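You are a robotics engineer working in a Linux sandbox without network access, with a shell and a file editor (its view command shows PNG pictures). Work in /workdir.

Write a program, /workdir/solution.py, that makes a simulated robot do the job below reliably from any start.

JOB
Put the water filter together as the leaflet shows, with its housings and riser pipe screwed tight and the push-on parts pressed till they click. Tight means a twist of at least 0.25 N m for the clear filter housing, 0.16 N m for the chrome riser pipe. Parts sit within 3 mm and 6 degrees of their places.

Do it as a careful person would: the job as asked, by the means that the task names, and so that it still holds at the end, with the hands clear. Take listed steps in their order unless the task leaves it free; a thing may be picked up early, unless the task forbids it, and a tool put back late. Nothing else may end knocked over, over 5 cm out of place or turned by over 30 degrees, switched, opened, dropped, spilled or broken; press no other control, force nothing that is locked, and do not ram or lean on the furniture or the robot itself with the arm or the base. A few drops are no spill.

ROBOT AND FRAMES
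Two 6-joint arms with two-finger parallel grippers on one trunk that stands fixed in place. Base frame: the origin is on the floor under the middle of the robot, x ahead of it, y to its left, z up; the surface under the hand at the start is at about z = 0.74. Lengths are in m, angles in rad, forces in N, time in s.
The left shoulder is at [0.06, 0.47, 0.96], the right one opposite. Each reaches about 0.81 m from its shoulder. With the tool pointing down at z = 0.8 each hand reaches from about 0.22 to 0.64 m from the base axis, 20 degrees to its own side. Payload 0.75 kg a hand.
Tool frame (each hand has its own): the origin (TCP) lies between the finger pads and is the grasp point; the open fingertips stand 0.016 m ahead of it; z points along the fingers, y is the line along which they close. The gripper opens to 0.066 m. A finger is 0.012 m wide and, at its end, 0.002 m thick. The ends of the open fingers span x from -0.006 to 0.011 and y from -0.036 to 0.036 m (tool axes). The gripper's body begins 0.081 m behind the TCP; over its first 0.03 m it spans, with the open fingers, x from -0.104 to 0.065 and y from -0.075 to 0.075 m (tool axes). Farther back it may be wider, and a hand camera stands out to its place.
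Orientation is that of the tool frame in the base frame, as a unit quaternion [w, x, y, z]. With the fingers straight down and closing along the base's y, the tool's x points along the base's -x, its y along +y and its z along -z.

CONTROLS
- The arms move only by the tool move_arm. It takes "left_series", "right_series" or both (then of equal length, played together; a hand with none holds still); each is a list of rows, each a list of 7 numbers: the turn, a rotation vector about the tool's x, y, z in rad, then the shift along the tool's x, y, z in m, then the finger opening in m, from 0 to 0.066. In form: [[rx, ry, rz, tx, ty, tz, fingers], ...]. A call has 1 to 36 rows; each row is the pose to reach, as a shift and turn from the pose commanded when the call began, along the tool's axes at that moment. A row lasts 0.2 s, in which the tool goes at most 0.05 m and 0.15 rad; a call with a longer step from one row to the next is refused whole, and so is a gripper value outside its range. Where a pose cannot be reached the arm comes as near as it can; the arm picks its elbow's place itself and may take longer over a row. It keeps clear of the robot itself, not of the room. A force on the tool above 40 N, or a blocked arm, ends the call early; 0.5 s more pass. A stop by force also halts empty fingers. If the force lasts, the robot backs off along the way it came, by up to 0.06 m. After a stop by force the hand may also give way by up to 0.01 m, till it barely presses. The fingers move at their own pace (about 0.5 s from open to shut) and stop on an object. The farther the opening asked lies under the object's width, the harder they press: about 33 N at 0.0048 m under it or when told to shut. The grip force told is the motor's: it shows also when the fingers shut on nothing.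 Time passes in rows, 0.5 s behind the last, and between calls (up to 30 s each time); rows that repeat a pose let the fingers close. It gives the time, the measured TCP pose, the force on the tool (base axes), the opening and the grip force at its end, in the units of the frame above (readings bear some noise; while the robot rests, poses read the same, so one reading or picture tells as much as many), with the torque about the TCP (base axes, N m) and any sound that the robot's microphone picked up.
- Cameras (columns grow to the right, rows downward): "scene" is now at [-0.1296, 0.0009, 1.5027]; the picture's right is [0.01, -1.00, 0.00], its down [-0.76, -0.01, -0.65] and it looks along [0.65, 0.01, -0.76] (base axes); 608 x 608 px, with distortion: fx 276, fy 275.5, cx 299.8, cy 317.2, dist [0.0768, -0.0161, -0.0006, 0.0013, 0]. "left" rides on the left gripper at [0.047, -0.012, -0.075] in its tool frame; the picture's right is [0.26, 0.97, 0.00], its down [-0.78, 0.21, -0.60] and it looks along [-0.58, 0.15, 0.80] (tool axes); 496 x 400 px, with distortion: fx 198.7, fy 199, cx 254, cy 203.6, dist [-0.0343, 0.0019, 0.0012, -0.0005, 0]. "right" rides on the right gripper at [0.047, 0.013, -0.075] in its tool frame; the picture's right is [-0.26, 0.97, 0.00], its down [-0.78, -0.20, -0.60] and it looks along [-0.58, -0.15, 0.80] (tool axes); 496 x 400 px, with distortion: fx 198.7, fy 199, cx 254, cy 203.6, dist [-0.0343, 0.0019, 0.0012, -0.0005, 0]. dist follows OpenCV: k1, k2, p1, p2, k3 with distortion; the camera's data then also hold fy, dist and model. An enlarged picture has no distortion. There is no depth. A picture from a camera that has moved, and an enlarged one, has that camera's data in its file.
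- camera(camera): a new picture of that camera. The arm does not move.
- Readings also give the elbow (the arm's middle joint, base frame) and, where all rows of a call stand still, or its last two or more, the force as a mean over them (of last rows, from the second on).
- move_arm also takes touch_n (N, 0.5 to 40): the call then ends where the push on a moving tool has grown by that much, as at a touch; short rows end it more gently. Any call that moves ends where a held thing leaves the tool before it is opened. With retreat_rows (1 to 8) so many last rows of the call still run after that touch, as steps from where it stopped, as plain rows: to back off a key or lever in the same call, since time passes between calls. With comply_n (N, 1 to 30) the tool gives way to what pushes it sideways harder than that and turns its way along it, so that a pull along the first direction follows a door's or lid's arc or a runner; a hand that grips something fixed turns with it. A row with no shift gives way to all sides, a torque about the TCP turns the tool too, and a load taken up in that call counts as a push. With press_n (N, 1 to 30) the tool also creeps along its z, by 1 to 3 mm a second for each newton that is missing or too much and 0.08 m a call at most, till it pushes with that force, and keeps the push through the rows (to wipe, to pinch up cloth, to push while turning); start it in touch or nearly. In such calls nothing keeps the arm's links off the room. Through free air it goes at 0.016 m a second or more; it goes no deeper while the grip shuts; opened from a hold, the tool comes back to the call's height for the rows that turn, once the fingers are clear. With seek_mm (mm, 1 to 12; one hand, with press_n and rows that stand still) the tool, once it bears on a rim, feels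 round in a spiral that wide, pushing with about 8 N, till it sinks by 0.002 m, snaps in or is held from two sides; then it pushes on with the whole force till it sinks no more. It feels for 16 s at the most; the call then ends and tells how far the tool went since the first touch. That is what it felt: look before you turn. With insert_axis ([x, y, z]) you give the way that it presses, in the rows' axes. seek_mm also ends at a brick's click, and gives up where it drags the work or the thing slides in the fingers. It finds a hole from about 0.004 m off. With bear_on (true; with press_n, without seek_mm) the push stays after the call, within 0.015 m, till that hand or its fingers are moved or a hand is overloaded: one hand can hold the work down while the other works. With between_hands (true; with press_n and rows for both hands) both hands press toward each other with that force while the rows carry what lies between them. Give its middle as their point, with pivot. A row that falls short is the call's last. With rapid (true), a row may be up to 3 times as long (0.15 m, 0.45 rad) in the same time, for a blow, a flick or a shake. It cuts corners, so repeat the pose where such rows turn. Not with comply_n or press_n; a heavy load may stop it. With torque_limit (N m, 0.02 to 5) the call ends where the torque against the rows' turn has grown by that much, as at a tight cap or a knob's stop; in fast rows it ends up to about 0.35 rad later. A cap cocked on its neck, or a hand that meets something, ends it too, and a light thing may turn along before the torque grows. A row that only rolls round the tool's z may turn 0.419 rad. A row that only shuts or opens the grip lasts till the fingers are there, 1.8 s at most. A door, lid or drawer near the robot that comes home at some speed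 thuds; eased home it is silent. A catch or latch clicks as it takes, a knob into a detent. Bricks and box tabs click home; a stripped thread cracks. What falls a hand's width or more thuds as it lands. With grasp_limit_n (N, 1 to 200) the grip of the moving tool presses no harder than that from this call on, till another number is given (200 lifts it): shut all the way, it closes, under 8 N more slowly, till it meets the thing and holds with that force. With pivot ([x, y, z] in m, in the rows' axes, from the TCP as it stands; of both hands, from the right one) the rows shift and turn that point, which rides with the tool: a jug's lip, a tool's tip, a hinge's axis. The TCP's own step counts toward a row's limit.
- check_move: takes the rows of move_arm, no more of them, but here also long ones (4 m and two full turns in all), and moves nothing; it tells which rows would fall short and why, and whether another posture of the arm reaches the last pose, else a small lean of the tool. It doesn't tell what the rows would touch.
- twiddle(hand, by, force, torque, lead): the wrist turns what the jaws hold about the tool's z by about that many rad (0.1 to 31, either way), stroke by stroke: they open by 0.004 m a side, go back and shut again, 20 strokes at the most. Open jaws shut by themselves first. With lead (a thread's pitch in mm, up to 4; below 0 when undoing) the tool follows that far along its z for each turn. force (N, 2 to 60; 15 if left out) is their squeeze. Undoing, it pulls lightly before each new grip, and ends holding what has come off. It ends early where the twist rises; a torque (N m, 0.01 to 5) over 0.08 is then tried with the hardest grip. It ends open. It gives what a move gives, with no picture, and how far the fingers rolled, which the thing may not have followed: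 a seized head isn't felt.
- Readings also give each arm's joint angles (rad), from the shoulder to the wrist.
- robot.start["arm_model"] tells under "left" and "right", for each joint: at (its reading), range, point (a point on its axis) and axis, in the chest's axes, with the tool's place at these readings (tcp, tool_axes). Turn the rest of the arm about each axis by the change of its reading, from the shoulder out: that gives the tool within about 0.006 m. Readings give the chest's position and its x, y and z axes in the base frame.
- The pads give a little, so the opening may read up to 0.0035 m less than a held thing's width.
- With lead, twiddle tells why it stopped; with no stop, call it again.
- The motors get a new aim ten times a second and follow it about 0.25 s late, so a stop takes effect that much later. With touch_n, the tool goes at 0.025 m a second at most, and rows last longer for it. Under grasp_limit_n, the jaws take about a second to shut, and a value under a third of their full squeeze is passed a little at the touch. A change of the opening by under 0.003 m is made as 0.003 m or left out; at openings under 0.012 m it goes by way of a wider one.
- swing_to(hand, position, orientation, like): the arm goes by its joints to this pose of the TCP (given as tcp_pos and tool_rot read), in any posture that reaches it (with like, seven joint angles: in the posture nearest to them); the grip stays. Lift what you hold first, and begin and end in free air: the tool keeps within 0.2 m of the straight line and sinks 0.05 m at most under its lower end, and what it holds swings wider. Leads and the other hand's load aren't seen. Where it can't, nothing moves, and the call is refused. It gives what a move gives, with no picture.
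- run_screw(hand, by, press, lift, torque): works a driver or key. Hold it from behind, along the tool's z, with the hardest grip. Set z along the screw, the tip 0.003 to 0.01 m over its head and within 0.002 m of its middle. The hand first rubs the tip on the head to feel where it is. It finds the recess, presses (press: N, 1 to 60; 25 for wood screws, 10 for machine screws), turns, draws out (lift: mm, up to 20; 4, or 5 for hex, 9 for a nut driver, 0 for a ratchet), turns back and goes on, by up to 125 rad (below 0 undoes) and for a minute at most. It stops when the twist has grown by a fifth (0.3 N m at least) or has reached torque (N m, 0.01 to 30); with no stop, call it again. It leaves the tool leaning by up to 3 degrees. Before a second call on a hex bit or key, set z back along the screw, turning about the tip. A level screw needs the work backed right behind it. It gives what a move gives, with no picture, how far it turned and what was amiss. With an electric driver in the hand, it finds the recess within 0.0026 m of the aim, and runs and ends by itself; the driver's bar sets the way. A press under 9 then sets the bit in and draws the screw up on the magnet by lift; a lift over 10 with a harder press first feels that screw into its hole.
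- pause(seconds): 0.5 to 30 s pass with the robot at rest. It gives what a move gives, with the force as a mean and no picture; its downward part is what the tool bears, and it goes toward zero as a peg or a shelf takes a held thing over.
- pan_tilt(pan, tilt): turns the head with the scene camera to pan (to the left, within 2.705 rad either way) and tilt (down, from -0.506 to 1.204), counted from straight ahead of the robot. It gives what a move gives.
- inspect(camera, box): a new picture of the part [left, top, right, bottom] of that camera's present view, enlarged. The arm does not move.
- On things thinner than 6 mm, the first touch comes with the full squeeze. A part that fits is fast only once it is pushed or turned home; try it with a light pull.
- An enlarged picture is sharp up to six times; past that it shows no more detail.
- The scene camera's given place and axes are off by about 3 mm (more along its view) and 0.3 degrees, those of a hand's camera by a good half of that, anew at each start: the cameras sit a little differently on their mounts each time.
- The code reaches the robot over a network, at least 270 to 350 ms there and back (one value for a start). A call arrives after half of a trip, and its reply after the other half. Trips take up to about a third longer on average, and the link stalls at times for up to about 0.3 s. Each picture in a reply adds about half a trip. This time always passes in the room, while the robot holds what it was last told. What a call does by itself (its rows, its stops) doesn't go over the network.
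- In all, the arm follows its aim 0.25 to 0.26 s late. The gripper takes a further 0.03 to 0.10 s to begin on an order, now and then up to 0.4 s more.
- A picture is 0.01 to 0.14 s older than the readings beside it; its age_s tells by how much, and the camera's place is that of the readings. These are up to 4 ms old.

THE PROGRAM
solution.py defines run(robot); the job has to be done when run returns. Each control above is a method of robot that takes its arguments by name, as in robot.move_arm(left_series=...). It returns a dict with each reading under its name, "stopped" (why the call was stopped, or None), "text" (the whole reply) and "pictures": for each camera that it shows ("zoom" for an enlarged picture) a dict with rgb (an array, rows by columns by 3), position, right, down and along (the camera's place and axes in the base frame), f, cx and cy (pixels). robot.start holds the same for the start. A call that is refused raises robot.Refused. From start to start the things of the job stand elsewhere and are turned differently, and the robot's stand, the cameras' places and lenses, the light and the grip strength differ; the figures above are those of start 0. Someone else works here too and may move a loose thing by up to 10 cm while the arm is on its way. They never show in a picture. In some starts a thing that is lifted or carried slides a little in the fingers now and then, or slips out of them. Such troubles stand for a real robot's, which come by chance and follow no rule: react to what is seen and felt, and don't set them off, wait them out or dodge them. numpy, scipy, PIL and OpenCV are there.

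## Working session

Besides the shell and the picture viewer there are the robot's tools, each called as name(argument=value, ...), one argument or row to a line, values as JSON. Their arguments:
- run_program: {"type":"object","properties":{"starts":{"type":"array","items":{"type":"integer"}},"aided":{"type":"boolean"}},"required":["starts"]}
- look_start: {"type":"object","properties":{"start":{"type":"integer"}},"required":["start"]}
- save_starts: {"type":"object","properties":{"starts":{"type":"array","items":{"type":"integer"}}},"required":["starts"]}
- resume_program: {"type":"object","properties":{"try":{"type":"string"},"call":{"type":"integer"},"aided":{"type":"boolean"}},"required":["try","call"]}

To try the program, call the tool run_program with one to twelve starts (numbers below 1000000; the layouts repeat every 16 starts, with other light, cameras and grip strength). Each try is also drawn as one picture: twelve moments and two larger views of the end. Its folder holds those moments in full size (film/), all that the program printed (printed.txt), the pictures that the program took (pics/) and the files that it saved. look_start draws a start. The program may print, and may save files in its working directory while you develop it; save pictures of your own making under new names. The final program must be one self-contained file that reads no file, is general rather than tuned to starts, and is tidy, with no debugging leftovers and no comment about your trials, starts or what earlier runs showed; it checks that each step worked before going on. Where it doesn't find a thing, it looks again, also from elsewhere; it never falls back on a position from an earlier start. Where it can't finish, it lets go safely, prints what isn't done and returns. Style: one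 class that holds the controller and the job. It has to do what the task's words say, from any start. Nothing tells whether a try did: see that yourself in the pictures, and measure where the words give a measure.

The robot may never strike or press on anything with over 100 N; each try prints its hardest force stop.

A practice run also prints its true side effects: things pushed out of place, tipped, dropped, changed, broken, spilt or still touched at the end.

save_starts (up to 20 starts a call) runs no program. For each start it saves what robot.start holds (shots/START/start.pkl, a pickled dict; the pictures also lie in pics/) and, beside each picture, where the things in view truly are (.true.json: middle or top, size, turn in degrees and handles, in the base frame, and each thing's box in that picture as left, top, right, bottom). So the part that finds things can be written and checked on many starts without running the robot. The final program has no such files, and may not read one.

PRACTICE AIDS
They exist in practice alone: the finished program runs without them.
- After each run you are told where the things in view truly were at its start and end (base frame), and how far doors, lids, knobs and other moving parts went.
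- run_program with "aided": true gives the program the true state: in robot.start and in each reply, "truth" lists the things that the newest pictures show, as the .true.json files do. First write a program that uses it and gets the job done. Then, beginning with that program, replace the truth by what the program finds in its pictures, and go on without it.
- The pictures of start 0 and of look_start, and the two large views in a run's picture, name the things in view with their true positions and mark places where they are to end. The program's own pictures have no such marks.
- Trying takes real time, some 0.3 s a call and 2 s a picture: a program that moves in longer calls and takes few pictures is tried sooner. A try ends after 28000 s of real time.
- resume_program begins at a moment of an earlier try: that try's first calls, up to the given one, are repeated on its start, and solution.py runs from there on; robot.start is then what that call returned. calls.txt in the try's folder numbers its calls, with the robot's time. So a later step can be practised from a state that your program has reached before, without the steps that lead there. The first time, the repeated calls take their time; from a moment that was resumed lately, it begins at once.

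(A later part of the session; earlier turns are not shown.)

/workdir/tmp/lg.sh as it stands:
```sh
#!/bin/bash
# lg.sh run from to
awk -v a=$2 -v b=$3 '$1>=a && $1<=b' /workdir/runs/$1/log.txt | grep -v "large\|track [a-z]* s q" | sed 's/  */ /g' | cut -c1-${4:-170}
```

run_program(
  starts=[2,3,5,9,10,11,12,13,14,15],
  aided=true,
)

```text
start 2: the program ran to its end; ended at 2249 s after 1339 calls; force stops 0; side effects: none; picture: runs/041_start2/film.png
truly, at the start (base frame, m): white filter base middle [0.521, -0.017, 0.764], turned -5.0 degrees; red seal ring middle [0.426, 0.35, 0.757], turned 85.0 degrees; white sediment cartridge middle [0.563, -0.3, 0.788], turned -119.0 degrees; red seal ring middle [0.419, 0.273, 0.757], turned 85.0 degrees; black carbon cartridge middle [0.611, -0.398, 0.788], turned 16.0 degrees; red seal ring middle [0.412, 0.195, 0.757], turned 85.0 degrees; green mineral cartridge middle [0.672, -0.162, 0.78], turned 89.0 degrees; clear filter housing middle [0.555, 0.338, 0.793], turned 85.0 degrees; clear filter housing middle [0.548, 0.261, 0.793], turned 85.0 degrees; clear filter housing middle [0.501, 0.203, 0.774], turned 35.0 degrees; chrome riser pipe middle [0.516, -0.36, 0.759], turned -17.0 degrees; chrome swivel spout middle [0.334, -0.276, 0.754], turned 158.0 degrees; blue tap knob middle [0.434, -0.231, 0.756], turned 99.0 degrees; orange hose connector middle [0.374, -0.242, 0.757], turned -100.0 degrees; beige cartridge board middle [0.495, -0.325, 0.751], turned -90.0 degrees; green housing board middle [0.488, 0.266, 0.747], turned -95.0 degrees
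truly, at the end (base frame, m): white filter base middle [0.496, -0.038, 0.764], turned -42.0 degrees; red seal ring middle [0.553, -0.091, 0.772], turned 127.0 degrees; white sediment cartridge middle [0.438, 0.015, 0.81], turned -102.0 degrees; red seal ring middle [0.439, 0.014, 0.772], turned 44.0 degrees; black carbon cartridge middle [0.496, -0.038, 0.81], turned 19.0 degrees; red seal ring middle [0.495, -0.039, 0.772], turned 36.0 degrees; green mineral cartridge middle [0.553, -0.09, 0.81], turned 152.0 degrees; clear filter housing middle [0.496, -0.038, 0.819], turned 62.0 degrees; clear filter housing middle [0.438, 0.014, 0.819], turned 40.0 degrees; clear filter housing middle [0.553, -0.091, 0.819], turned 68.0 degrees; chrome riser pipe middle [0.597, -0.132, 0.814], turned -114.0 degrees; chrome swivel spout middle [0.582, -0.15, 0.865], turned -40.0 degrees; blue tap knob middle [0.597, -0.132, 0.882], turned 50.0 degrees; orange hose connector middle [0.395, 0.054, 0.794], turned 14.0 degrees
Trying again: stopped in row 5 (right hand): the held thing left the tool; the commanded pose is now the measured one.
The water filter is assembled.

start 3: the program ran to its end; ended at 2320 s after 1379 calls; force stops 0; side effects: none; picture: runs/041_start3/film.png
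truly, at the start (base frame, m): white filter base middle [0.57, -0.076, 0.764], turned 25.0 degrees; red seal ring middle [0.496, 0.364, 0.757], turned 78.0 degrees; white sediment cartridge middle [0.674, -0.413, 0.788], turned -72.0 degrees; red seal ring middle [0.479, 0.288, 0.757], turned 78.0 degrees; black carbon cartridge middle [0.811, -0.379, 0.78], turned -66.0 degrees; red seal ring middle [0.463, 0.211, 0.757], turned 78.0 degrees; green mineral cartridge middle [0.665, -0.344, 0.788], turned 172.0 degrees; clear filter housing middle [0.608, 0.352, 0.776], turned -76.0 degrees; clear filter housing middle [0.606, 0.26, 0.793], turned 78.0 degrees; clear filter housing middle [0.565, 0.195, 0.774], turned 15.0 degrees; chrome riser pipe middle [0.51, -0.252, 0.759], turned 135.0 degrees; chrome swivel spout middle [0.431, -0.435, 0.758], turned -137.0 degrees; blue tap knob middle [0.48, -0.32, 0.756], turned 158.0 degrees; orange hose connector middle [0.605, -0.361, 0.757], turned 47.0 degrees; green housing board middle [0.548, 0.273, 0.747], turned -102.0 degrees; beige cartridge board middle [0.555, -0.332, 0.751], turned -90.0 degrees
truly, at the end (base frame, m): white filter base middle [0.512, -0.006, 0.764], turned 59.0 degrees; red seal ring middle [0.553, 0.061, 0.772], turned 39.0 degrees; white sediment cartridge middle [0.472, -0.073, 0.81], turned -15.0 degrees; red seal ring middle [0.512, -0.006, 0.772], turned 61.0 degrees; black carbon cartridge middle [0.512, -0.006, 0.81], turned -78.0 degrees; red seal ring middle [0.471, -0.073, 0.772], turned 40.0 degrees; green mineral cartridge middle [0.553, 0.061, 0.81], turned -115.0 degrees; clear filter housing middle [0.472, -0.072, 0.819], turned 116.0 degrees; clear filter housing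 middle [0.512, -0.006, 0.819], turned 26.0 degrees; clear filter housing middle [0.552, 0.061, 0.819], turned 68.0 degrees; chrome riser pipe middle [0.584, 0.112, 0.814], turned 99.0 degrees; chrome swivel spout middle [0.604, 0.1, 0.865], turned 59.0 degrees; blue tap knob middle [0.584, 0.112, 0.882], turned -60.0 degrees; orange hose connector middle [0.442, -0.122, 0.794], turned -160.0 degrees
Trying again: the right arm fell short.
The water filter is assembled.

start 5: the program ran to its end; ended at 2312 s after 1336 calls; force stops 0; side effects: none; picture: runs/041_start5/film.png
truly, at the start (base frame, m): white filter base middle [0.533, 0.02, 0.764], turned 172.0 degrees; red seal ring middle [0.41, 0.338, 0.757], turned 98.0 degrees; white sediment cartridge middle [0.794, -0.376, 0.78], turned -6.0 degrees; red seal ring middle [0.42, 0.261, 0.757], turned 98.0 degrees; black carbon cartridge middle [0.687, -0.308, 0.78], turned -133.0 degrees; red seal ring middle [0.43, 0.184, 0.757], turned 98.0 degrees; green mineral cartridge middle [0.674, -0.238, 0.78], turned -116.0 degrees; clear filter housing middle [0.516, 0.336, 0.774], turned -21.0 degrees; clear filter housing middle [0.549, 0.278, 0.793], turned 98.0 degrees; clear filter housing middle [0.559, 0.201, 0.793], turned 98.0 degrees; chrome riser pipe middle [0.526, -0.259, 0.759], turned -140.0 degrees; chrome swivel spout middle [0.356, -0.383, 0.757], turned 68.0 degrees; blue tap knob middle [0.417, -0.214, 0.756], turned 17.0 degrees; orange hose connector middle [0.375, -0.432, 0.76], turned -5.0 degrees; green housing board middle [0.489, 0.27, 0.747], turned -82.0 degrees
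truly, at the end (base frame, m): white filter base middle [0.516, -0.038, 0.764], turned 148.0 degrees; red seal ring middle [0.45, 0.004, 0.772], turned 50.0 degrees; white sediment cartridge middle [0.582, -0.08, 0.81], turned 47.0 degrees; red seal ring middle [0.582, -0.08, 0.772], turned 58.0 degrees; black carbon cartridge middle [0.516, -0.038, 0.81], turned -150.0 degrees; red seal ring middle [0.517, -0.038, 0.772], turned 24.0 degrees; green mineral cartridge middle [0.45, 0.003, 0.81], turned -118.0 degrees; clear filter housing middle [0.582, -0.08, 0.819], turned 164.0 degrees; clear filter housing middle [0.45, 0.003, 0.819], turned 19.0 degrees; clear filter housing middle [0.516, -0.038, 0.819], turned -28.0 degrees; chrome riser pipe middle [0.399, 0.035, 0.814], turned 175.0 degrees; chrome swivel spout middle [0.412, 0.056, 0.865], turned 149.0 degrees; blue tap knob middle [0.399, 0.035, 0.882], turned -30.0 degrees; orange hose connector middle [0.631, -0.111, 0.794], turned -117.0 degrees
Trying again: stopped in row 5 (left hand): the held thing left the tool; the commanded pose is now the measured one.
The water filter is assembled.

start 9: the program ran to its end; ended at 1963 s after 1116 calls; force stops 0; side effects: none; picture: runs/041_start9/film.png
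truly, at the start (base frame, m): white filter base middle [0.447, -0.036, 0.764], turned -23.0 degrees; red seal ring middle [0.375, 0.36, 0.757], turned 83.0 degrees; white sediment cartridge middle [0.644, -0.259, 0.78], turned 7.0 degrees; red seal ring middle [0.365, 0.283, 0.757], turned 83.0 degrees; black carbon cartridge middle [0.525, -0.291, 0.788], turned 69.0 degrees; red seal ring middle [0.356, 0.206, 0.757], turned 83.0 degrees; green mineral cartridge middle [0.669, -0.353, 0.78], turned 101.0 degrees; clear filter housing middle [0.504, 0.344, 0.793], turned 83.0 degrees; clear filter housing middle [0.494, 0.267, 0.793], turned 83.0 degrees; clear filter housing middle [0.485, 0.189, 0.793], turned 83.0 degrees; chrome riser pipe middle [0.533, -0.421, 0.76], turned -132.0 degrees; chrome swivel spout middle [0.337, -0.405, 0.757], turned -173.0 degrees; blue tap knob middle [0.462, -0.383, 0.756], turned 17.0 degrees; orange hose connector middle [0.372, -0.256, 0.757], turned 50.0 degrees; beige cartridge board middle [0.431, -0.317, 0.751], turned -91.0 degrees; green housing board middle [0.435, 0.274, 0.747], turned -97.0 degrees
truly, at the end (base frame, m): white filter base middle [0.44, -0.057, 0.764], turned -30.0 degrees; red seal ring middle [0.507, -0.097, 0.772], turned 108.0 degrees; white sediment cartridge middle [0.373, -0.017, 0.81], turned -23.0 degrees; red seal ring middle [0.372, -0.017, 0.772], turned 51.0 degrees; black carbon cartridge middle [0.44, -0.056, 0.81], turned 54.0 degrees; red seal ring middle [0.439, -0.056, 0.772], turned 50.0 degrees; green mineral cartridge middle [0.507, -0.095, 0.81], turned 87.0 degrees; clear filter housing middle [0.44, -0.057, 0.819], turned 136.0 degrees; clear filter housing middle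 [0.373, -0.017, 0.819], turned -56.0 degrees; clear filter housing middle [0.507, -0.096, 0.819], turned 107.0 degrees; chrome riser pipe middle [0.559, -0.126, 0.814], turned -121.0 degrees; chrome swivel spout middle [0.546, -0.147, 0.865], turned -33.0 degrees; blue tap knob middle [0.559, -0.126, 0.882], turned 16.0 degrees; orange hose connector middle [0.323, 0.012, 0.794], turned 88.0 degrees
The water filter is assembled.

start 10: the program ran to its end; ended at 2040 s after 1227 calls; force stops 0; side effects: none; picture: runs/041_start10/film.png
truly, at the start (base frame, m): white filter base middle [0.462, 0.039, 0.764], turned 23.0 degrees; red seal ring middle [0.361, 0.455, 0.757], turned 91.0 degrees; white sediment cartridge middle [0.646, -0.173, 0.78], turned 114.0 degrees; red seal ring middle [0.362, 0.377, 0.757], turned 91.0 degrees; black carbon cartridge middle [0.534, -0.128, 0.78], turned -10.0 degrees; red seal ring middle [0.364, 0.299, 0.757], turned 91.0 degrees; green mineral cartridge middle [0.54, -0.208, 0.788], turned 108.0 degrees; clear filter housing middle [0.451, 0.451, 0.774], turned -179.0 degrees; clear filter housing middle [0.462, 0.379, 0.774], turned 163.0 degrees; clear filter housing middle [0.494, 0.301, 0.793], turned 91.0 degrees; chrome riser pipe middle [0.316, -0.314, 0.759], turned -11.0 degrees; chrome swivel spout middle [0.318, -0.409, 0.757], turned -39.0 degrees; blue tap knob middle [0.392, -0.339, 0.756], turned -38.0 degrees; orange hose connector middle [0.319, -0.196, 0.76], turned -174.0 degrees; beige cartridge board middle [0.422, -0.311, 0.751], turned -89.0 degrees; green housing board middle [0.432, 0.378, 0.747], turned -89.0 degrees
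truly, at the end (base frame, m): white filter base middle [0.446, 0.074, 0.764], turned 38.0 degrees; red seal ring middle [0.384, 0.026, 0.772], turned 124.0 degrees; white sediment cartridge middle [0.385, 0.026, 0.81], turned 152.0 degrees; red seal ring middle [0.447, 0.074, 0.772], turned 126.0 degrees; black carbon cartridge middle [0.446, 0.074, 0.81], turned 27.0 degrees; red seal ring middle [0.507, 0.122, 0.772], turned 127.0 degrees; green mineral cartridge middle [0.507, 0.122, 0.81], turned 42.0 degrees; clear filter housing middle [0.446, 0.074, 0.819], turned 137.0 degrees; clear filter housing middle [0.385, 0.026, 0.819], turned -129.0 degrees; clear filter housing middle [0.508, 0.122, 0.819], turned 19.0 degrees; chrome riser pipe middle [0.555, 0.159, 0.814], turned -68.0 degrees; chrome swivel spout middle [0.57, 0.14, 0.865], turned 38.0 degrees; blue tap knob middle [0.555, 0.159, 0.882], turned -45.0 degrees; orange hose connector middle [0.339, -0.01, 0.794], turned -71.0 degrees
The water filter is assembled.

start 11: the program ran to its end; ended at 1709 s after 963 calls; force stops 0; side effects: none; picture: runs/041_start11/film.png
truly, at the start (base frame, m): white filter base middle [0.475, 0.081, 0.764], turned -134.0 degrees; red seal ring middle [0.37, 0.479, 0.757], turned 88.0 degrees; white sediment cartridge middle [0.522, -0.192, 0.788], turned 70.0 degrees; red seal ring middle [0.368, 0.401, 0.757], turned 88.0 degrees; black carbon cartridge middle [0.52, -0.305, 0.788], turned -75.0 degrees; red seal ring middle [0.365, 0.323, 0.757], turned 87.0 degrees; green mineral cartridge middle [0.676, -0.268, 0.78], turned 105.0 degrees; clear filter housing middle [0.5, 0.475, 0.793], turned 88.0 degrees; clear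 filter housing middle [0.498, 0.397, 0.793], turned 88.0 degrees; clear filter housing middle [0.445, 0.338, 0.774], turned 136.0 degrees; chrome riser pipe middle [0.35, -0.314, 0.759], turned -174.0 degrees; chrome swivel spout middle [0.345, -0.22, 0.757], turned -35.0 degrees; blue tap knob middle [0.444, -0.241, 0.756], turned -41.0 degrees; orange hose connector middle [0.533, -0.355, 0.76], turned -9.0 degrees; beige cartridge board middle [0.439, -0.242, 0.751], turned -87.0 degrees; green housing board middle [0.438, 0.399, 0.747], turned -92.0 degrees
truly, at the end (base frame, m): white filter base middle [0.473, 0.081, 0.764], turned -134.0 degrees; red seal ring middle [0.473, 0.081, 0.772], turned -3.0 degrees; white sediment cartridge middle [0.527, 0.137, 0.81], turned 87.0 degrees; red seal ring middle [0.419, 0.025, 0.772], turned 0.0 degrees; black carbon cartridge middle [0.473, 0.08, 0.81], turned -118.0 degrees; red seal ring middle [0.527, 0.138, 0.772], turned 8.0 degrees; green mineral cartridge middle [0.419, 0.025, 0.81], turned 107.0 degrees; clear filter housing middle [0.527, 0.137, 0.819], turned -21.0 degrees; clear filter housing middle [0.419, 0.024, 0.819], turned -13.0 degrees; clear filter housing middle [0.473, 0.081, 0.819], turned 14.0 degrees; chrome riser pipe middle [0.378, -0.019, 0.814], turned -72.0 degrees; chrome swivel spout middle [0.36, -0.002, 0.865], turned -135.0 degrees; blue tap knob middle [0.378, -0.019, 0.882], turned -41.0 degrees; orange hose connector middle [0.568, 0.179, 0.794], turned 88.0 degrees; green housing board middle [0.438, 0.399, 0.747], turned -92.0 degrees
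The water filter is assembled.

start 12: the program ran to its end; ended at 2020 s after 1191 calls; force stops 0; side effects: none; picture: runs/041_start12/film.png
truly, at the start (base frame, m): white filter base middle [0.476, -0.03, 0.764], turned 163.0 degrees; red seal ring middle [0.35, 0.333, 0.757], turned 100.0 degrees; white sediment cartridge middle [0.692, -0.312, 0.78], turned -151.0 degrees; red seal ring middle [0.364, 0.256, 0.757], turned 100.0 degrees; black carbon cartridge middle [0.541, -0.25, 0.788], turned 48.0 degrees; red seal ring middle [0.378, 0.179, 0.757], turned 100.0 degrees; green mineral cartridge middle [0.648, -0.245, 0.78], turned 109.0 degrees; clear filter housing middle [0.478, 0.356, 0.793], turned 100.0 degrees; clear filter housing middle [0.492, 0.279, 0.793], turned 100.0 degrees; clear filter housing middle [0.471, 0.2, 0.774], turned 150.0 degrees; chrome riser pipe middle [0.316, -0.272, 0.759], turned -55.0 degrees; chrome swivel spout middle [0.46, -0.366, 0.757], turned 81.0 degrees; blue tap knob middle [0.37, -0.215, 0.756], turned -42.0 degrees; orange hose connector middle [0.457, -0.426, 0.76], turned -57.0 degrees; green housing board middle [0.433, 0.268, 0.747], turned -80.0 degrees; beige cartridge board middle [0.415, -0.31, 0.751], turned -87.0 degrees
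truly, at the end (base frame, m): white filter base middle [0.475, -0.032, 0.764], turned 162.0 degrees; red seal ring middle [0.549, -0.055, 0.772], turned 11.0 degrees; white sediment cartridge middle [0.55, -0.055, 0.81], turned -124.0 degrees; red seal ring middle [0.401, -0.008, 0.772], turned 4.0 degrees; black carbon cartridge middle [0.475, -0.031, 0.81], turned 88.0 degrees; red seal ring middle [0.475, -0.032, 0.772], turned 64.0 degrees; green mineral cartridge middle [0.401, -0.008, 0.81], turned 90.0 degrees; clear filter housing middle [0.475, -0.032, 0.819], turned 144.0 degrees; clear filter housing middle [0.401, -0.008, 0.819], turned -13.0 degrees; clear filter housing middle [0.549, -0.055, 0.819], turned 66.0 degrees; chrome riser pipe middle [0.343, 0.01, 0.814], turned 152.0 degrees; chrome swivel spout middle [0.351, 0.033, 0.865], turned 162.0 degrees; blue tap knob middle [0.343, 0.01, 0.882], turned -20.0 degrees
Trying again: stopped in row 1 (left hand): the held thing left the tool; the commanded pose is now the measured one.
Trying again: the riser isn't where it was.
The water filter is assembled.

start 13: the program ran to its end; ended at 1922 s after 1115 calls; force stops 0; side effects: none; picture: runs/041_start13/film.png
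truly, at the start (base frame, m): white filter base middle [0.437, 0.008, 0.764], turned 147.0 degrees; red seal ring middle [0.365, 0.361, 0.757], turned 95.0 degrees; white sediment cartridge middle [0.741, -0.304, 0.78], turned -41.0 degrees; red seal ring middle [0.371, 0.284, 0.757], turned 95.0 degrees; black carbon cartridge middle [0.522, -0.293, 0.788], turned 120.0 degrees; red seal ring middle [0.377, 0.206, 0.757], turned 95.0 degrees; green mineral cartridge middle [0.561, -0.211, 0.788], turned -80.0 degrees; clear filter housing middle [0.471, 0.369, 0.774], turned -46.0 degrees; clear filter housing middle [0.501, 0.294, 0.793], turned 95.0 degrees; clear filter housing middle [0.507, 0.216, 0.793], turned 95.0 degrees; chrome riser pipe middle [0.553, -0.387, 0.759], turned -41.0 degrees; chrome swivel spout middle [0.417, -0.347, 0.757], turned 138.0 degrees; blue tap knob middle [0.391, -0.215, 0.756], turned -137.0 degrees; orange hose connector middle [0.332, -0.145, 0.749], turned 103.0 degrees; beige cartridge board middle [0.437, -0.279, 0.751], turned -90.0 degrees; green housing board middle [0.441, 0.289, 0.747], turned -85.0 degrees
truly, at the end (base frame, m): white filter base middle [0.437, 0.008, 0.764], turned 147.0 degrees; red seal ring middle [0.372, 0.051, 0.772], turned -59.0 degrees; white sediment cartridge middle [0.503, -0.034, 0.81], turned -44.0 degrees; red seal ring middle [0.437, 0.009, 0.772], turned 60.0 degrees; black carbon cartridge middle [0.437, 0.009, 0.81], turned 68.0 degrees; red seal ring middle [0.503, -0.035, 0.772], turned 24.0 degrees; green mineral cartridge middle [0.372, 0.051, 0.81], turned -68.0 degrees; clear filter housing middle [0.437, 0.008, 0.819], turned 85.0 degrees; clear filter housing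 middle [0.503, -0.034, 0.819], turned -33.0 degrees; clear filter housing middle [0.372, 0.051, 0.819], turned -154.0 degrees; chrome riser pipe middle [0.322, 0.084, 0.814], turned -49.0 degrees; chrome swivel spout middle [0.335, 0.104, 0.865], turned 146.0 degrees; blue tap knob middle [0.322, 0.084, 0.882], turned 161.0 degrees; orange hose connector middle [0.551, -0.066, 0.794], turned -59.0 degrees
Trying again: the housing can't be made out in the fingers.
Trying again: the housing can't be made out in the fingers.
Trying again: the housing can't be made out in the fingers.
Trying again: stopped in row 14 (left hand): the held thing left the tool; the commanded pose is now the measured one.
Trying again: stopped in row 5 (right hand): the held thing left the tool; the commanded pose is now the measured one.
The water filter is assembled.

start 14: the program ran to its end; ended at 1865 s after 1063 calls; force stops 0; side effects: none; picture: runs/041_start14/film.png
truly, at the start (base frame, m): white filter base middle [0.441, -0.03, 0.764], turned 170.0 degrees; red seal ring middle [0.331, 0.45, 0.757], turned 79.0 degrees; white sediment cartridge middle [0.562, -0.151, 0.78], turned -37.0 degrees; red seal ring middle [0.317, 0.373, 0.757], turned 79.0 degrees; black carbon cartridge middle [0.585, -0.208, 0.78], turned 54.0 degrees; red seal ring middle [0.303, 0.297, 0.757], turned 79.0 degrees; green mineral cartridge middle [0.513, -0.274, 0.788], turned 108.0 degrees; clear filter housing middle [0.418, 0.416, 0.774], turned -123.0 degrees; clear filter housing middle [0.445, 0.35, 0.793], turned 79.0 degrees; clear filter housing middle [0.431, 0.273, 0.793], turned 79.0 degrees; chrome riser pipe middle [0.43, -0.269, 0.759], turned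 -32.0 degrees; chrome swivel spout middle [0.435, -0.352, 0.757], turned 174.0 degrees; blue tap knob middle [0.423, -0.399, 0.756], turned -81.0 degrees; orange hose connector middle [0.318, -0.291, 0.757], turned 44.0 degrees; beige cartridge board middle [0.388, -0.309, 0.751], turned -90.0 degrees; green housing board middle [0.386, 0.361, 0.747], turned -101.0 degrees
truly, at the end (base frame, m): white filter base middle [0.443, -0.004, 0.764], turned 159.0 degrees; red seal ring middle [0.516, -0.032, 0.772], turned -58.0 degrees; white sediment cartridge middle [0.515, -0.032, 0.81], turned 2.0 degrees; red seal ring middle [0.443, -0.003, 0.772], turned -47.0 degrees; black carbon cartridge middle [0.443, -0.004, 0.81], turned -27.0 degrees; red seal ring middle [0.37, 0.024, 0.772], turned -155.0 degrees; green mineral cartridge middle [0.369, 0.024, 0.81], turned 132.0 degrees; clear filter housing middle [0.37, 0.024, 0.819], turned -97.0 degrees; clear filter housing middle [0.443, -0.004, 0.819], turned -58.0 degrees; clear filter housing middle [0.516, -0.032, 0.819], turned -42.0 degrees; chrome riser pipe middle [0.314, 0.045, 0.814], turned 168.0 degrees; chrome swivel spout middle [0.322, 0.068, 0.865], turned 160.0 degrees; blue tap knob middle [0.314, 0.045, 0.882], turned -97.0 degrees; green housing board middle [0.387, 0.36, 0.747], turned -101.0 degrees
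Trying again: the ring isn't in the fingers.
The water filter is assembled.

start 15: the program ran to its end; ended at 1848 s after 1030 calls; force stops 0; side effects: none; picture: runs/041_start15/film.png
truly, at the start (base frame, m): white filter base middle [0.454, 0.082, 0.764], turned 76.0 degrees; red seal ring middle [0.375, 0.463, 0.757], turned 90.0 degrees; white sediment cartridge middle [0.622, -0.123, 0.78], turned -87.0 degrees; red seal ring middle [0.375, 0.385, 0.757], turned 90.0 degrees; black carbon cartridge middle [0.536, -0.289, 0.788], turned 83.0 degrees; red seal ring middle [0.375, 0.307, 0.757], turned 90.0 degrees; green mineral cartridge middle [0.723, -0.222, 0.78], turned -40.0 degrees; clear filter housing middle [0.505, 0.463, 0.793], turned 90.0 degrees; clear filter housing middle [0.466, 0.389, 0.774], turned 57.0 degrees; clear filter housing middle [0.505, 0.307, 0.793], turned 90.0 degrees; chrome riser pipe middle [0.474, -0.169, 0.759], turned -131.0 degrees; chrome swivel spout middle [0.323, -0.32, 0.758], turned 86.0 degrees; blue tap knob middle [0.38, -0.259, 0.756], turned 56.0 degrees; orange hose connector middle [0.437, -0.287, 0.757], turned 143.0 degrees; beige cartridge board middle [0.43, -0.23, 0.751], turned -94.0 degrees; green housing board middle [0.445, 0.385, 0.747], turned -90.0 degrees
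truly, at the end (base frame, m): white filter base middle [0.454, 0.083, 0.764], turned 76.0 degrees; red seal ring middle [0.453, 0.082, 0.772], turned -12.0 degrees; white sediment cartridge middle [0.434, 0.007, 0.81], turned -4.0 degrees; red seal ring middle [0.473, 0.158, 0.772], turned 168.0 degrees; black carbon cartridge middle [0.454, 0.083, 0.81], turned 76.0 degrees; red seal ring middle [0.434, 0.007, 0.772], turned 32.0 degrees; green mineral cartridge middle [0.472, 0.159, 0.81], turned 4.0 degrees; clear filter housing middle [0.454, 0.083, 0.819], turned -11.0 degrees; clear filter housing middle [0.473, 0.158, 0.819], turned 49.0 degrees; clear filter housing middle [0.434, 0.007, 0.819], turned -4.0 degrees; chrome riser pipe middle [0.488, 0.217, 0.814], turned -146.0 degrees; chrome swivel spout middle [0.511, 0.211, 0.865], turned 77.0 degrees; blue tap knob middle [0.488, 0.217, 0.882], turned 122.0 degrees; orange hose connector middle [0.42, -0.049, 0.794], turned -65.0 degrees
The water filter is assembled.
```

```bash
cd /workdir; mkdir -p bak; cp -r prog bak/prog_041; python tmp/dg.py 041 -q
```

```text
041_start2 2248.5 END cpu 130 mem 243 undone [] | h86 h33 h7 r0
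   DRAG DRAG riL riL riL5 whR blR grR hoL hoL hoL> hoR hoR coR riR spR>11 spR>4 spR knR
   213 unsettled [ 0.4 -1.4 3.9] tol 2.0
   222 unsettled [ 0.9 -1.1 5.7] tol 0.9
   679 STOP move_arm stopped in row 5 (right hand): the held thing left the tool; the commanded pose is now the m
   680 MISHAP stopped in row 5 (right hand): the held thing left the tool; the commanded pose is now the measured
041_start3 2319.7 END cpu 119 mem 243 undone [] | h22 h7 h50 r14
   DRAG riL riL riL grR whR blR5 hoL hoL hoL4 coR4 riR> riL spR>5 spL knR> knL
   178 unsettled [-2.3 1.6 -6.1] tol 2.0
   202 unsettled [-0.9 -0.4 -6.6] tol 2.0
   215 unsettled [ 1.3 -2.4 -1. ] tol 0.9
   247 unsettled [-1.1 -0.9 -2.2] tol 0.9
   309 unsettled [-0.7 1.1 -1.8] tol 0.9
   594 unsettled [2.1 0.9 3.7] tol 1.5
   646 unsettled [-1.4 0.2 -2.1] tol 0.9
   920 unsettled [2.7 0.7 1.7] tol 1.2
   955 STOP move_arm None | right hand out of reach, approached as far as the arm can: row 5 (row 5: the arm woul
   991 unsettled [-0.4 1.8 -2.8] tol 1.2
   1367 unsettled [-0.4 0.5 -2.1] tol 0.9
041_start5 2312.3 END cpu 120 mem 240 undone [] | h6 h6 h18 r-9
   DRAG riL riL riL> riR blR grR whR hoL hoL hoL hoL> hoR coR4 riR spR5 knR
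   447 STOP move_arm stopped in row 5 (left hand): the held thing left the tool; the commanded pose is now the me
   448 MISHAP stopped in row 5 (left hand): the held thing left the tool; the commanded pose is now the measured 
   669 unsettled [-0.1 -0.3 -2.7] tol 1.2
   678 unsettled [ 0.2 -0.2 -8.7] tol 2.0
   682 unsettled [-0.9 0.2 -8.2] tol 2.0
   687 unsettled [-0.9 -1. -7.5] tol 2.0
   694 unsettled [-1.2 0.4 -1.8] tol 0.9
   712 unsettled [-0.8 -0.2 -6.8] tol 2.0
   715 unsettled [-0.1 -0.2 -5.4] tol 1.5
   722 unsettled [-1. -0.4 -3.9] tol 1.5
   800 unsettled [-0.5 -0.4 -4.1] tol 1.5
   879 unsettled [-0.3 -1.3 -6. ] tol 1.5
   899 unsettled [-0.6 -1.6 -5.6] tol 1.5
   959 unsettled [-1. -0.4 -4.2] tol 1.5
   1007 unsettled [-3.4 0.7 -7.5] tol 2.0
   1012 unsettled [-1.4 0.5 -4.1] tol 2.0
   1026 unsettled [-1.6 -0.6 -5.1] tol 2.0
   1058 unsettled [-0.6 0. -2.5] tol 1.2
   1066 unsettled [-1.8 -0.7 -7.2] tol 2.0
   1279 unsettled [ 0. -0.4 -5.5] tol 2.0
   1310 unsettled [-0.1 0.5 -5.6] tol 2.0
041_start9 1962.5 END cpu 105 mem 245 undone [] | h5 h32 h3 r15
   DRAG riL riL riL grR blR whR hoL hoL hoL> hoR coR>6 coL riR spR>4 spR knR
   107 unsettled [ 0.8 -0.9 2.2] tol 0.9
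   555 unsettled [ 1.2 -0.4 3.9] tol 2.0
041_start10 2040.0 END cpu 107 mem 231 undone [] | h5 h5 h7 r10
   DRAG riL riL riL grR blR whR hoL hoL hoL4 coR riR> riL spR>7 spL4 knR> knL
041_start11 1709.3 END cpu 103 mem 239 undone [] | h6 h30 h20 r1
   riL riL riL blR grR whR> whL hoL hoL hoL> hoL coR>5 coL riR spR knR
   258 unsettled [ 1.4 -1.8 2.3] tol 0.9
   295 unsettled [-0.2 0.1 -2.2] tol 0.9
041_start12 2020.0 END cpu 106 mem 243 undone [] | h5 h21 h6 r0
   riL riL riL4 whR blR grR hoL hoL hoL hoL> hoR coR riR riR spR knR
   117 unsettled [-0. 2.1 -1.3] tol 0.9
   197 unsettled [ 0.2 -1.4 -3.9] tol 2.0
   250 STOP move_arm stopped in row 1 (left hand): the held thing left the tool; the commanded pose is now the me
   251 MISHAP stopped in row 1 (left hand): the held thing left the tool; the commanded pose is now the measured 
   280 unsettled [-1.3 0.4 -3.9] tol 2.0
   914 MISHAP the riser isn't where it was
041_start13 1922.3 END cpu 108 mem 247 undone [] | h8 h8 h6 r0
   riL riL riL whR blR grR hoL hoL hoL hoL coR>5 coR riR riR spR knR
   201 unsettled [1.7 0.8 1. ] tol 0.9
   253 MISHAP the housing can't be made out in the fingers
   260 STOP move_arm stopped in row 14 (left hand): the held thing left the tool; the commanded pose is now the m
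   261 MISHAP stopped in row 14 (left hand): the held thing left the tool; the commanded pose is now the measured
   822 unsettled [ 0.6 -1.4 -1.5] tol 0.9
   842 unsettled [ 2.3 -0.9 1.9] tol 1.2
   847 STOP move_arm stopped in row 5 (right hand): the held thing left the tool; the commanded pose is now the m
   848 MISHAP stopped in row 5 (right hand): the held thing left the tool; the commanded pose is now the measured
041_start14 1864.5 END cpu 102 mem 249 undone [] | h30 h29 h4 r0
   DRAG riL riL riL riL whR blR grR hoL hoL hoL coR riR spR knR
   103 MISHAP the ring isn't in the fingers
   140 unsettled [ 1.2 -1.6 3.8] tol 0.9
   198 unsettled [1.6 1.2 1.4] tol 0.9
   263 unsettled [-0.7 -3.1 -2.1] tol 0.9
041_start15 1848.2 END cpu 125 mem 233 undone [] | h19 h7 h12 r10
   riL riL riL blR whR grR> grL hoL hoL hoL coR riR> riL spR> spL knR> knL
   140 unsettled [0.9 0.1 2.3] tol 0.9
   533 unsettled [-1.2 1.9 -2.6] tol 1.5
('black', 'insert') 20 [0.38, 0.4, 0.43, 0.43] 0.45 0.51
('black', 'loc') 10 [2.23, 2.33, 2.33, 2.33] 2.35 2.46
('black', 'seat_of') 10 [0.39, 0.39, 0.39, 0.41] 0.41 0.44
('black', 'take') 10 [0.45, 0.45, 0.46, 0.46] 0.48 0.51
('connector', 'insert') 36 [0.34, 0.4, 0.4, 0.41] 0.51 0.63
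('connector', 'loc') 11 [0.9, 2.25, 2.33, 2.38] 2.39 2.84
('connector', 'put_down') 3 [0.31, 0.36, 0.54] 0.36 0.54
('connector', 'seat_of') 10 [0.52, 0.54, 0.55, 0.55] 0.56 0.6
('connector', 'take') 13 [0.45, 0.46, 0.49, 0.51] 0.55 0.59
('green', 'insert') 20 [0.44, 0.44, 0.45, 0.47] 0.51 0.58
('green', 'loc') 10 [2.25, 2.26, 2.33, 2.41] 2.43 2.59
('green', 'put_down') 1 [0.59] 0.59 0.59
('green', 'seat_of') 10 [0.43, 0.44, 0.44, 0.47] 0.48 0.56
('green', 'take') 11 [0.44, 0.46, 0.46, 0.47] 0.49 0.56
('housing', 'LOCBAD') 7 [0.01, 0.22, 0.24, 0.25] 0.25 0.31
('housing', 'insert') 92 [0.19, 0.36, 0.37, 0.38] 0.45 0.56
('housing', 'loc') 56 [1.35, 1.36, 1.37, 1.39] 1.81 2.7
('housing', 'put_down') 7 [0.17, 0.2, 0.39, 0.43] 0.43 0.52
('housing', 'seat_of') 61 [0.4, 0.41, 0.41, 0.41] 0.48 0.56
('housing', 'take') 39 [0.37, 0.37, 0.4, 0.41] 0.46 0.61
('knob', 'insert') 22 [0.51, 0.53, 0.53, 0.53] 0.58 0.68
('knob', 'loc') 10 [2.93, 2.93, 2.93, 2.93] 2.98 3.08
('knob', 'put_down') 3 [0.53, 0.6, 0.62] 0.6 0.62
('knob', 'seat_of') 10 [0.54, 0.61, 0.64, 0.66] 0.67 0.69
('knob', 'take') 13 [0.6, 0.63, 0.63, 0.64] 0.66 0.69
('ring', 'LOCBAD') 4 [1.8, 1.82, 1.86, 1.96] 1.86 1.96
('ring', 'insert') 61 [0.46, 0.48, 0.48, 0.48] 0.58 0.66
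('ring', 'loc') 28 [2.5, 2.67, 2.71, 2.76] 2.93 3.17
('ring', 'put_down') 1 [0.57] 0.57 0.57
('ring', 'seat_of') 30 [0.49, 0.51, 0.53, 0.53] 0.58 0.64
('ring', 'take') 32 [0.44, 0.45, 0.45, 0.46] 0.57 0.71
('riser', 'LOCBAD') 8 [0.72, 0.76, 0.81, 0.99] 1.03 1.24
('riser', 'insert') 24 [0.35, 0.36, 0.37, 0.37] 0.41 0.48
('riser', 'loc') 25 [1.47, 1.48, 1.52, 1.57] 1.79 2.23
('riser', 'put_down') 3 [0.37, 0.37, 0.42] 0.37 0.42
('riser', 'seat_of') 20 [0.32, 0.36, 0.36, 0.36] 0.4 0.48
('riser', 'take') 15 [0.28, 0.31, 0.32, 0.34] 0.41 0.48
('spout', 'insert') 21 [0.32, 0.33, 0.34, 0.35] 0.4 0.51
('spout', 'loc') 20 [1.49, 1.54, 1.55, 1.55] 1.76 1.98
('spout', 'put_down') 6 [0.38, 0.38, 0.41, 0.41] 0.41 0.42
('spout', 'seat_of') 10 [0.37, 0.39, 0.4, 0.41] 0.43 0.5
('spout', 'take') 16 [0.35, 0.38, 0.39, 0.41] 0.42 0.51
('white', 'insert') 20 [0.41, 0.41, 0.41, 0.41] 0.44 0.5
('white', 'loc') 10 [1.94, 1.96, 2.0, 2.0] 2.08 2.34
('white', 'put_down') 1 [0.45] 0.45 0.45
('white', 'seat_of') 10 [0.37, 0.39, 0.39, 0.41] 0.41 0.48
('white', 'take') 11 [0.34, 0.36, 0.36, 0.4] 0.43 0.49
```

```bash
cd /workdir; for i in 5 3 9 10 15 13; do echo == $i; grep -E "track riser|turned riser|strokes" runs/041_start$i/log.txt | grep -A7 -B1 -E "track riser .*\[13[0-9]\. +-?[0-9]\. +(79|80|81)\.\]" | sed -E 's/off \[.*d=/d=/; s/\|-?0\.[01][0-9]\|/|/g' | cut -c1-230 | head -8; done
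```

```text
== 5
1075 1823.5   track riser slr q0.39 n60 d=[-0.9  0.6  1.8] tilt 0/1 [137.  -0.  89.] t1 y18
1089 1841.6    track riser slr q0.38 n119 d=[-0.   0.9 -0.1] tilt 0/0 [138.   0.  80.] t0 y18
1089 1841.6    strokes left lean0.2d az0.0 z66 1.0 cost 1.6
1221 2126.3    turned riser dz 5.7 twist | | | | | | | | | | | | | | | | | | | | | | | |
1221 2126.3    strokes left lean0.8d az0.0 z18 0.7 cost 6.3
1259 2181.7    turned riser dz 0.3 twist | 0.06 0.12 0.15 | 0.07 0.15 | 0.3 | 0.13 | 0.28
1261 2181.7    track riser sl q0.40 n53 d=[-0.4  0.6  0.3] tilt 0/0 [138.   0.  74.] t0 y27
1261 2181.7  strokes left lean0.2d az0.0 z47 2.4 cost 0.8
== 3
1009 1685.5   track riser slr q0.37 n113 d=[-0.5 -0.4 -0.7] tilt 0/0 [138.  -1.  91.] t0 y54
1018 1697.0    track riser slr q0.39 n161 d=[-0.   0.2  0.1] tilt 0/0 [138.   0.  80.] t0 y54
1018 1697.0    strokes left lean0.6d az0.0 z66 0.7 cost 3.5
1215 2045.2    turned riser dz 5.7 twist | | | | | | | | | | | | | | | | | | | | | | | | | | | | | | | |-0.21| | | |
1215 2045.2    strokes left lean0.8d az0.0 z18 0.5 cost 7.6
1271 2119.7    turned riser dz 0.3 twist | 0.16 | 0.03 -0.04 0.01 | 0.12 0.16 | 0.15 | 0.03 0.2 | 0.24 | 0.21 | 0.19
1274 2119.7    track riser slr q0.36 n160 d=[-0.6  0.2 -0.3] tilt 0/0 [138.  -1.  74.] t0 y40
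1274 2119.7  strokes left lean0.6d az0.0 z46 1.4 cost 1.6
== 9
 784 1388.2   track riser slr q0.41 n112 d=[-0.6 -0.5 -0.2] tilt 0/0 [137.  -2.  91.] t0 y-76
 794 1401.0    track riser slr q0.44 n142 d=[-0.  -0.9 -0.3] tilt 0/0 [138.  -0.  80.] t0 y-76
 794 1401.0    strokes right lean0.8u az0.0 z62 0.7 cost 3.6
 984 1745.8    turned riser dz 5.7 twist | | | | | | | | | | | | | | | | | | | | | | | | | | | | | | | | | | |
 984 1745.8    strokes right lean1.0d az0.0 z17 0.5 cost 7.9
1033 1816.4    turned riser dz 0.3 twist | -0.02 0.05 0.1 | 0.06 -0.06 0.14 | 0.21 | 0.11 0.31 | 0.28 | 0.35 | 0.32
1036 1816.4    track riser slr q0.40 n142 d=[-0.4 -1.5 -0.3] tilt 0/0 [138.  -0.  74.] t0 y-91
1036 1816.4  strokes right lean0.4d az0.0 z47 1.8 cost 1.3
== 10
 842 1399.1   track riser slr q0.44 n110 d=[0.7 0.1 0.4] tilt 0/0 [137.   2.  92.] t0 y-96
 853 1413.0    track riser slr q0.47 n148 d=[-0.6  0.3 -0.1] tilt 0/0 [138.  -0.  80.] t0 y-96
 853 1413.0    strokes left lean0.8d az0.0 z66 0.7 cost 3.5
1052 1759.4    turned riser dz 5.7 twist | | | | | | | | | | | | | | | | | | | | | | | |-0.21| | | | | | |-0.21| | | | | |
1052 1759.4    strokes left lean0.8d az0.0 z18 0.5 cost 8.5
1124 1852.8    turned riser dz 0.3 twist | 0.1 0.18 | 0.16 | 0.15 | 0.15 | 0.05 -0.02 -0.03 | 0.1 0.03 0.04 | 0.04 0.22 | 0.18 | 0.17 |-0.26| 0.18 | 0.28
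1127 1852.8    track riser slr q0.46 n149 d=[-0.2  0.4 -0.3] tilt 0/0 [138.  -0.  74.] t0 y-106
1127 1852.8  strokes left lean0.4d az0.0 z47 1.8 cost 1.2
== 15
 765 1336.8   track riser slr q0.44 n89 d=[ 0.6 -2.4  2.5] tilt 0/1 [138.   1.  91.] t1 y147
 775 1351.8    track riser slr q0.36 n162 d=[ 2.8 -0.6 -0.4] tilt 0/0 [138.   2.  80.] t0 y147
 775 1351.8    strokes left lean0.2u az0.0 z64 1.4 cost 1.2
 880 1581.0    turned riser dz 5.7 twist | | | | | | | | | | | | | | | | | |
 880 1581.0    strokes left lean0.6u az0.0 z16 0.7 cost 4.9
 919 1632.9    turned riser dz 0.3 twist | 0.01 0.09 -0.07 0.01 | 0.12 0.12 0.13 | 0.14 | 0.18 | 0.27
 922 1632.9    track riser slr q0.32 n165 d=[ 1.8 -1.1  0.1] tilt 0/0 [138.  -1.  74.] t0 y137
 922 1632.9  strokes left lean0.0d az0.0 z46 4.4 cost 0.3
== 13
 883 1494.5   track riser slr q0.42 n90 d=[ 0.3  0.7 -0.7] tilt 0/0 [136.   0.  94.] t0 y163
 893 1506.7    track riser slr q0.46 n126 d=[ 0.5  0.6 -0.1] tilt 0/0 [139.  -1.  80.] t0 y163
 893 1506.7    strokes left lean0.2d az0.0 z66 1.8 cost 1.5
 985 1723.4    turned riser dz 5.7 twist | | | | | | | | | | | | | |
 985 1723.4    strokes left lean0.8d az0.0 z18 1.0 cost 7.2
1038 1794.9    turned riser dz 0.3 twist | 0.03 0.0 0.02 0.02 0.05 0.07 | 0.13 | 0.08 0.34 | 0.24 | 0.3 | 0.27
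1040 1794.9    track riser sl q0.46 n54 d=[-0.7  0.1  0.2] tilt 0/0 [138.  -1.  74.] t0 y163
1040 1794.9  strokes left lean0.0d az0.0 z46 4.4 cost 0.3
```

```bash
cd /workdir; for i in 2 3; do echo == $i; grep -E "track housing .*\[ *-?[0-9]+\. +-?[0-9]\. +(87|88|89|78|79|80)\.\]|turned housing" runs/041_start$i/log.txt | sed -E 's/off \[.*d=/d=/; s/\|-?0\.[01][0-9]\|/|/g' | cut -c1-250; done
```

```text
== 2
 350  534.2    track housing slr q0.49 n241 d=[-0.2  0.2  0.4] tilt 0/0 [-0.  0. 88.] t0 y-170
 427  707.8    turned housing dz 8.5 twist | | | | | | | | | | | | |
 474  775.0    turned housing dz 0.5 twist | -0.08 -0.06 -0.09 -0.09 -0.08 -0.05 -0.04 -0.1 -0.02 | -0.06 -0.03 0.24 | 0.63 | 0.64 | 0.65
 476  775.0    track housing sr q0.48 n169 d=[ 0.1 -0.2  0.5] tilt 0/0 [-0.  0. 79.] t0 y104
 509  820.2    track housing slr q0.50 n236 d=[-0.1 -0.1  0.1] tilt 0/0 [-78.  -0.  88.] t0 y114
 609 1026.2    turned housing dz 8.5 twist | | | | | | | | | | | | | | | | | |
 649 1083.6    turned housing dz 0.5 twist | -0.14 -0.18 -0.19 0.05 0.02 -0.02 | -0.26 -0.19 0.06 0.28 | 0.46 | 0.52 | 0.47
 652 1083.6    track housing slr q0.50 n257 d=[0.1 0.1 0.2] tilt 0/0 [-78.  -0.  79.] t0 y81
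 733 1229.9    track housing slr q0.41 n220 d=[0.1 0.  0.3] tilt 0/0 [78.  0. 88.] t0 y116
 875 1482.6    turned housing dz 8.5 twist | | | | | | | | | | | | | | | | | | | | | | | | | |
 914 1540.1    turned housing dz 0.5 twist | 0.09 -0.01 0.01 0.16 | 0.49 | 0.43 | 0.48 | 0.38
 917 1540.1    track housing slr q0.45 n225 d=[-0.1 -0.1  0.6] tilt 0/0 [78.  0. 79.] t0 y109
== 3
 318  510.1    track housing slr q0.45 n217 d=[0.2 0.3 0.8] tilt 0/0 [-78.   1.  88.] t0 y77
 366  648.8    turned housing dz 8.5 twist | | | | | | | |
 400  697.2    turned housing dz 0.5 twist | -0.04 -0.05 -0.04 -0.07 -0.09 -0.11 -0.08 0.17 0.65 | 0.7 | 0.65 | 0.62
 402  697.2    track housing sr q0.46 n166 d=[ 0.6 -0.1  0.8] tilt 0/0 [-78.   1.  79.] t0 y55
 442  755.8    track housing slr q0.48 n245 d=[ 0.  -0.1  0.3] tilt 0/0 [ 0.  0. 88.] t0 y-27
 586 1000.2    turned housing dz 8.5 twist | | | | | | | | | | | | | | | | | | | | | | | | | |
 620 1055.1    turned housing dz 0.5 twist | -0.04 -0.0 -0.02 -0.03 0.07 0.21 | 0.29 | 0.51 | 0.56
 622 1055.1    track housing sr q0.45 n153 d=[ 0.1 -0.1  0. ] tilt 0/0 [ 0.  0. 79.] t0 y-34
 655 1108.5    track housing slr q0.45 n254 d=[-0.7 -0.3  0.1] tilt 0/0 [78. -1. 88.] t0 y59
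 863 1446.5    turned housing dz 8.5 twist | | | | | | | | | |-0.21| | | | | | | | | | | | | | | | | | | | | | | | | | |
 910 1511.1    turned housing dz 0.5 twist | -0.21 -0.16 -0.11 -0.11 | -0.14 -0.18 -0.15 -0.12 | -0.27 0.1 0.42 | 0.51 | 0.46 | 0.41
 913 1511.1    track housing slr q0.45 n243 d=[-0.1 -0.4  0. ] tilt 0/0 [78. -0. 79.] t0 y9
```

```bash
cd /workdir; for d in runs/04[01]_*; do grep -B1 "turned riser dz 0\.[0-9]" $d/log.txt | sed -E 's/ *[0-9]+ +[0-9.]+ +//; s/\|-?0\.[0-9]+\|/|/g; s/0\.([0-9][0-9]?)/.\1/g; s/ az[^ ]* z[0-9]+//; s/turned riser dz ... *twist//; s/turned riser dz .[0-9] twist//; s/strokes //; s/ cost.*//' | tr '\n' ' ' | sed "s/^/${d:5} /"; echo; done | cut -c1-220; tmp/lg.sh 041_start5 1221 1262 100 | head -5; for i in 3 5 10; do ls runs/041_start$i/st | tr '\n' ' ' | rev | cut -c1-70 | rev; echo; done
```

```text
040_start0 grip .0271 32.9  | -.08 .1 | -.07 -.04 | .08 .03 | -.02 .05 | .23 | .2 | .2 
040_start1 grip .027 32.9  | .05 .1 .14 | .04 .08 .15 | .22 | .18 
040_start2 turn riser  9  -- turn riser  9  -- turn riser  9  -- turn riser  9  -- turn riser  9  -- turn riser  9  

040_start4 grip .0269 28.9  | -.07 .01 .06 .02 -.02 -.02 | .08 .27 | .22 | .09 .31 | .23 | .27 

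040_start7 grip .0269 32.8  | .06 .04 .0 -.11 | .05 .05 .35 | .26 | .34 
040_start8 grip .0266 32.9  | -.03 -.01 -.06 .11 .02 .04 | -.01 .17 | .17 | .1 .15 | .19 | .21 
041_start10 grip .0269 32.9  | .1 .18 | .16 | .15 | .15 | .05 -.02 -.03 | .1 .03 .04 | .04 .22 | .18 | .17 | .18 | .28 
041_start11 grip .0271 32.7  | -.08 -.07 -.01 .06 | -.06 .15 | .17 | .24 | .2 
041_start12 grip .0267 31.6  | -.02 -.04 .1 -.0 -.03 .12 | -.0 .19 | .11 .36 | .13 .39 | .2 | .13 | .26 
041_start13 grip .0273 33.3  | .03 .0 .02 .02 .05 .07 | .13 | .08 .34 | .24 | .3 | .27 
041_start14 grip .0271 32.9  | .04 .05 -.01 .04 | .0 .13 | .03 .15 | .32 | .26 | .24 
041_start15 grip .027 33.4  | .01 .09 -.07 .01 | .12 .12 .13 | .14 | .18 | .27 
041_start2 grip .0268 29.0  | .17 | .07 .05 | .07 .1 | .33 | .27 | .32 | .27 
041_start3 grip .0269 33.2  | .16 | .03 -.04 .01 | .12 .16 | .15 | .03 .2 | .24 | .21 | .19 
041_start5 grip .027 33.1  | .06 .12 .15 | .07 .15 | .3 | .13 | .28 
041_start9 grip .027 3.3  | -.02 .05 .1 | .06 -.06 .14 | .21 | .11 .31 | .28 | .35 | .32 
1221 2126.3 turned riser dz 5.7 twist |-0.03| |-0.02| |-0.04| |-0.02| |-0.05| |-0.01| |-0.05| |-0.02
1221 2126.3 turn riser 9
1221 2126.3 strokes left lean0.8d az0.0 z18 0.7 cost 6.3
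1227 2138.1 grip 0.027 33.1
1259 2181.7 turned riser dz 0.3 twist |-0.03| 0.06 0.12 0.15 |-0.07| 0.07 0.15 |0.08| 0.3 |-0.06| 0.


bash: rev: command not found
bash: rev: command not found
bash: rev: command not found
bash: rev: command not found
bash: rev: command not found
bash: rev: command not found
```

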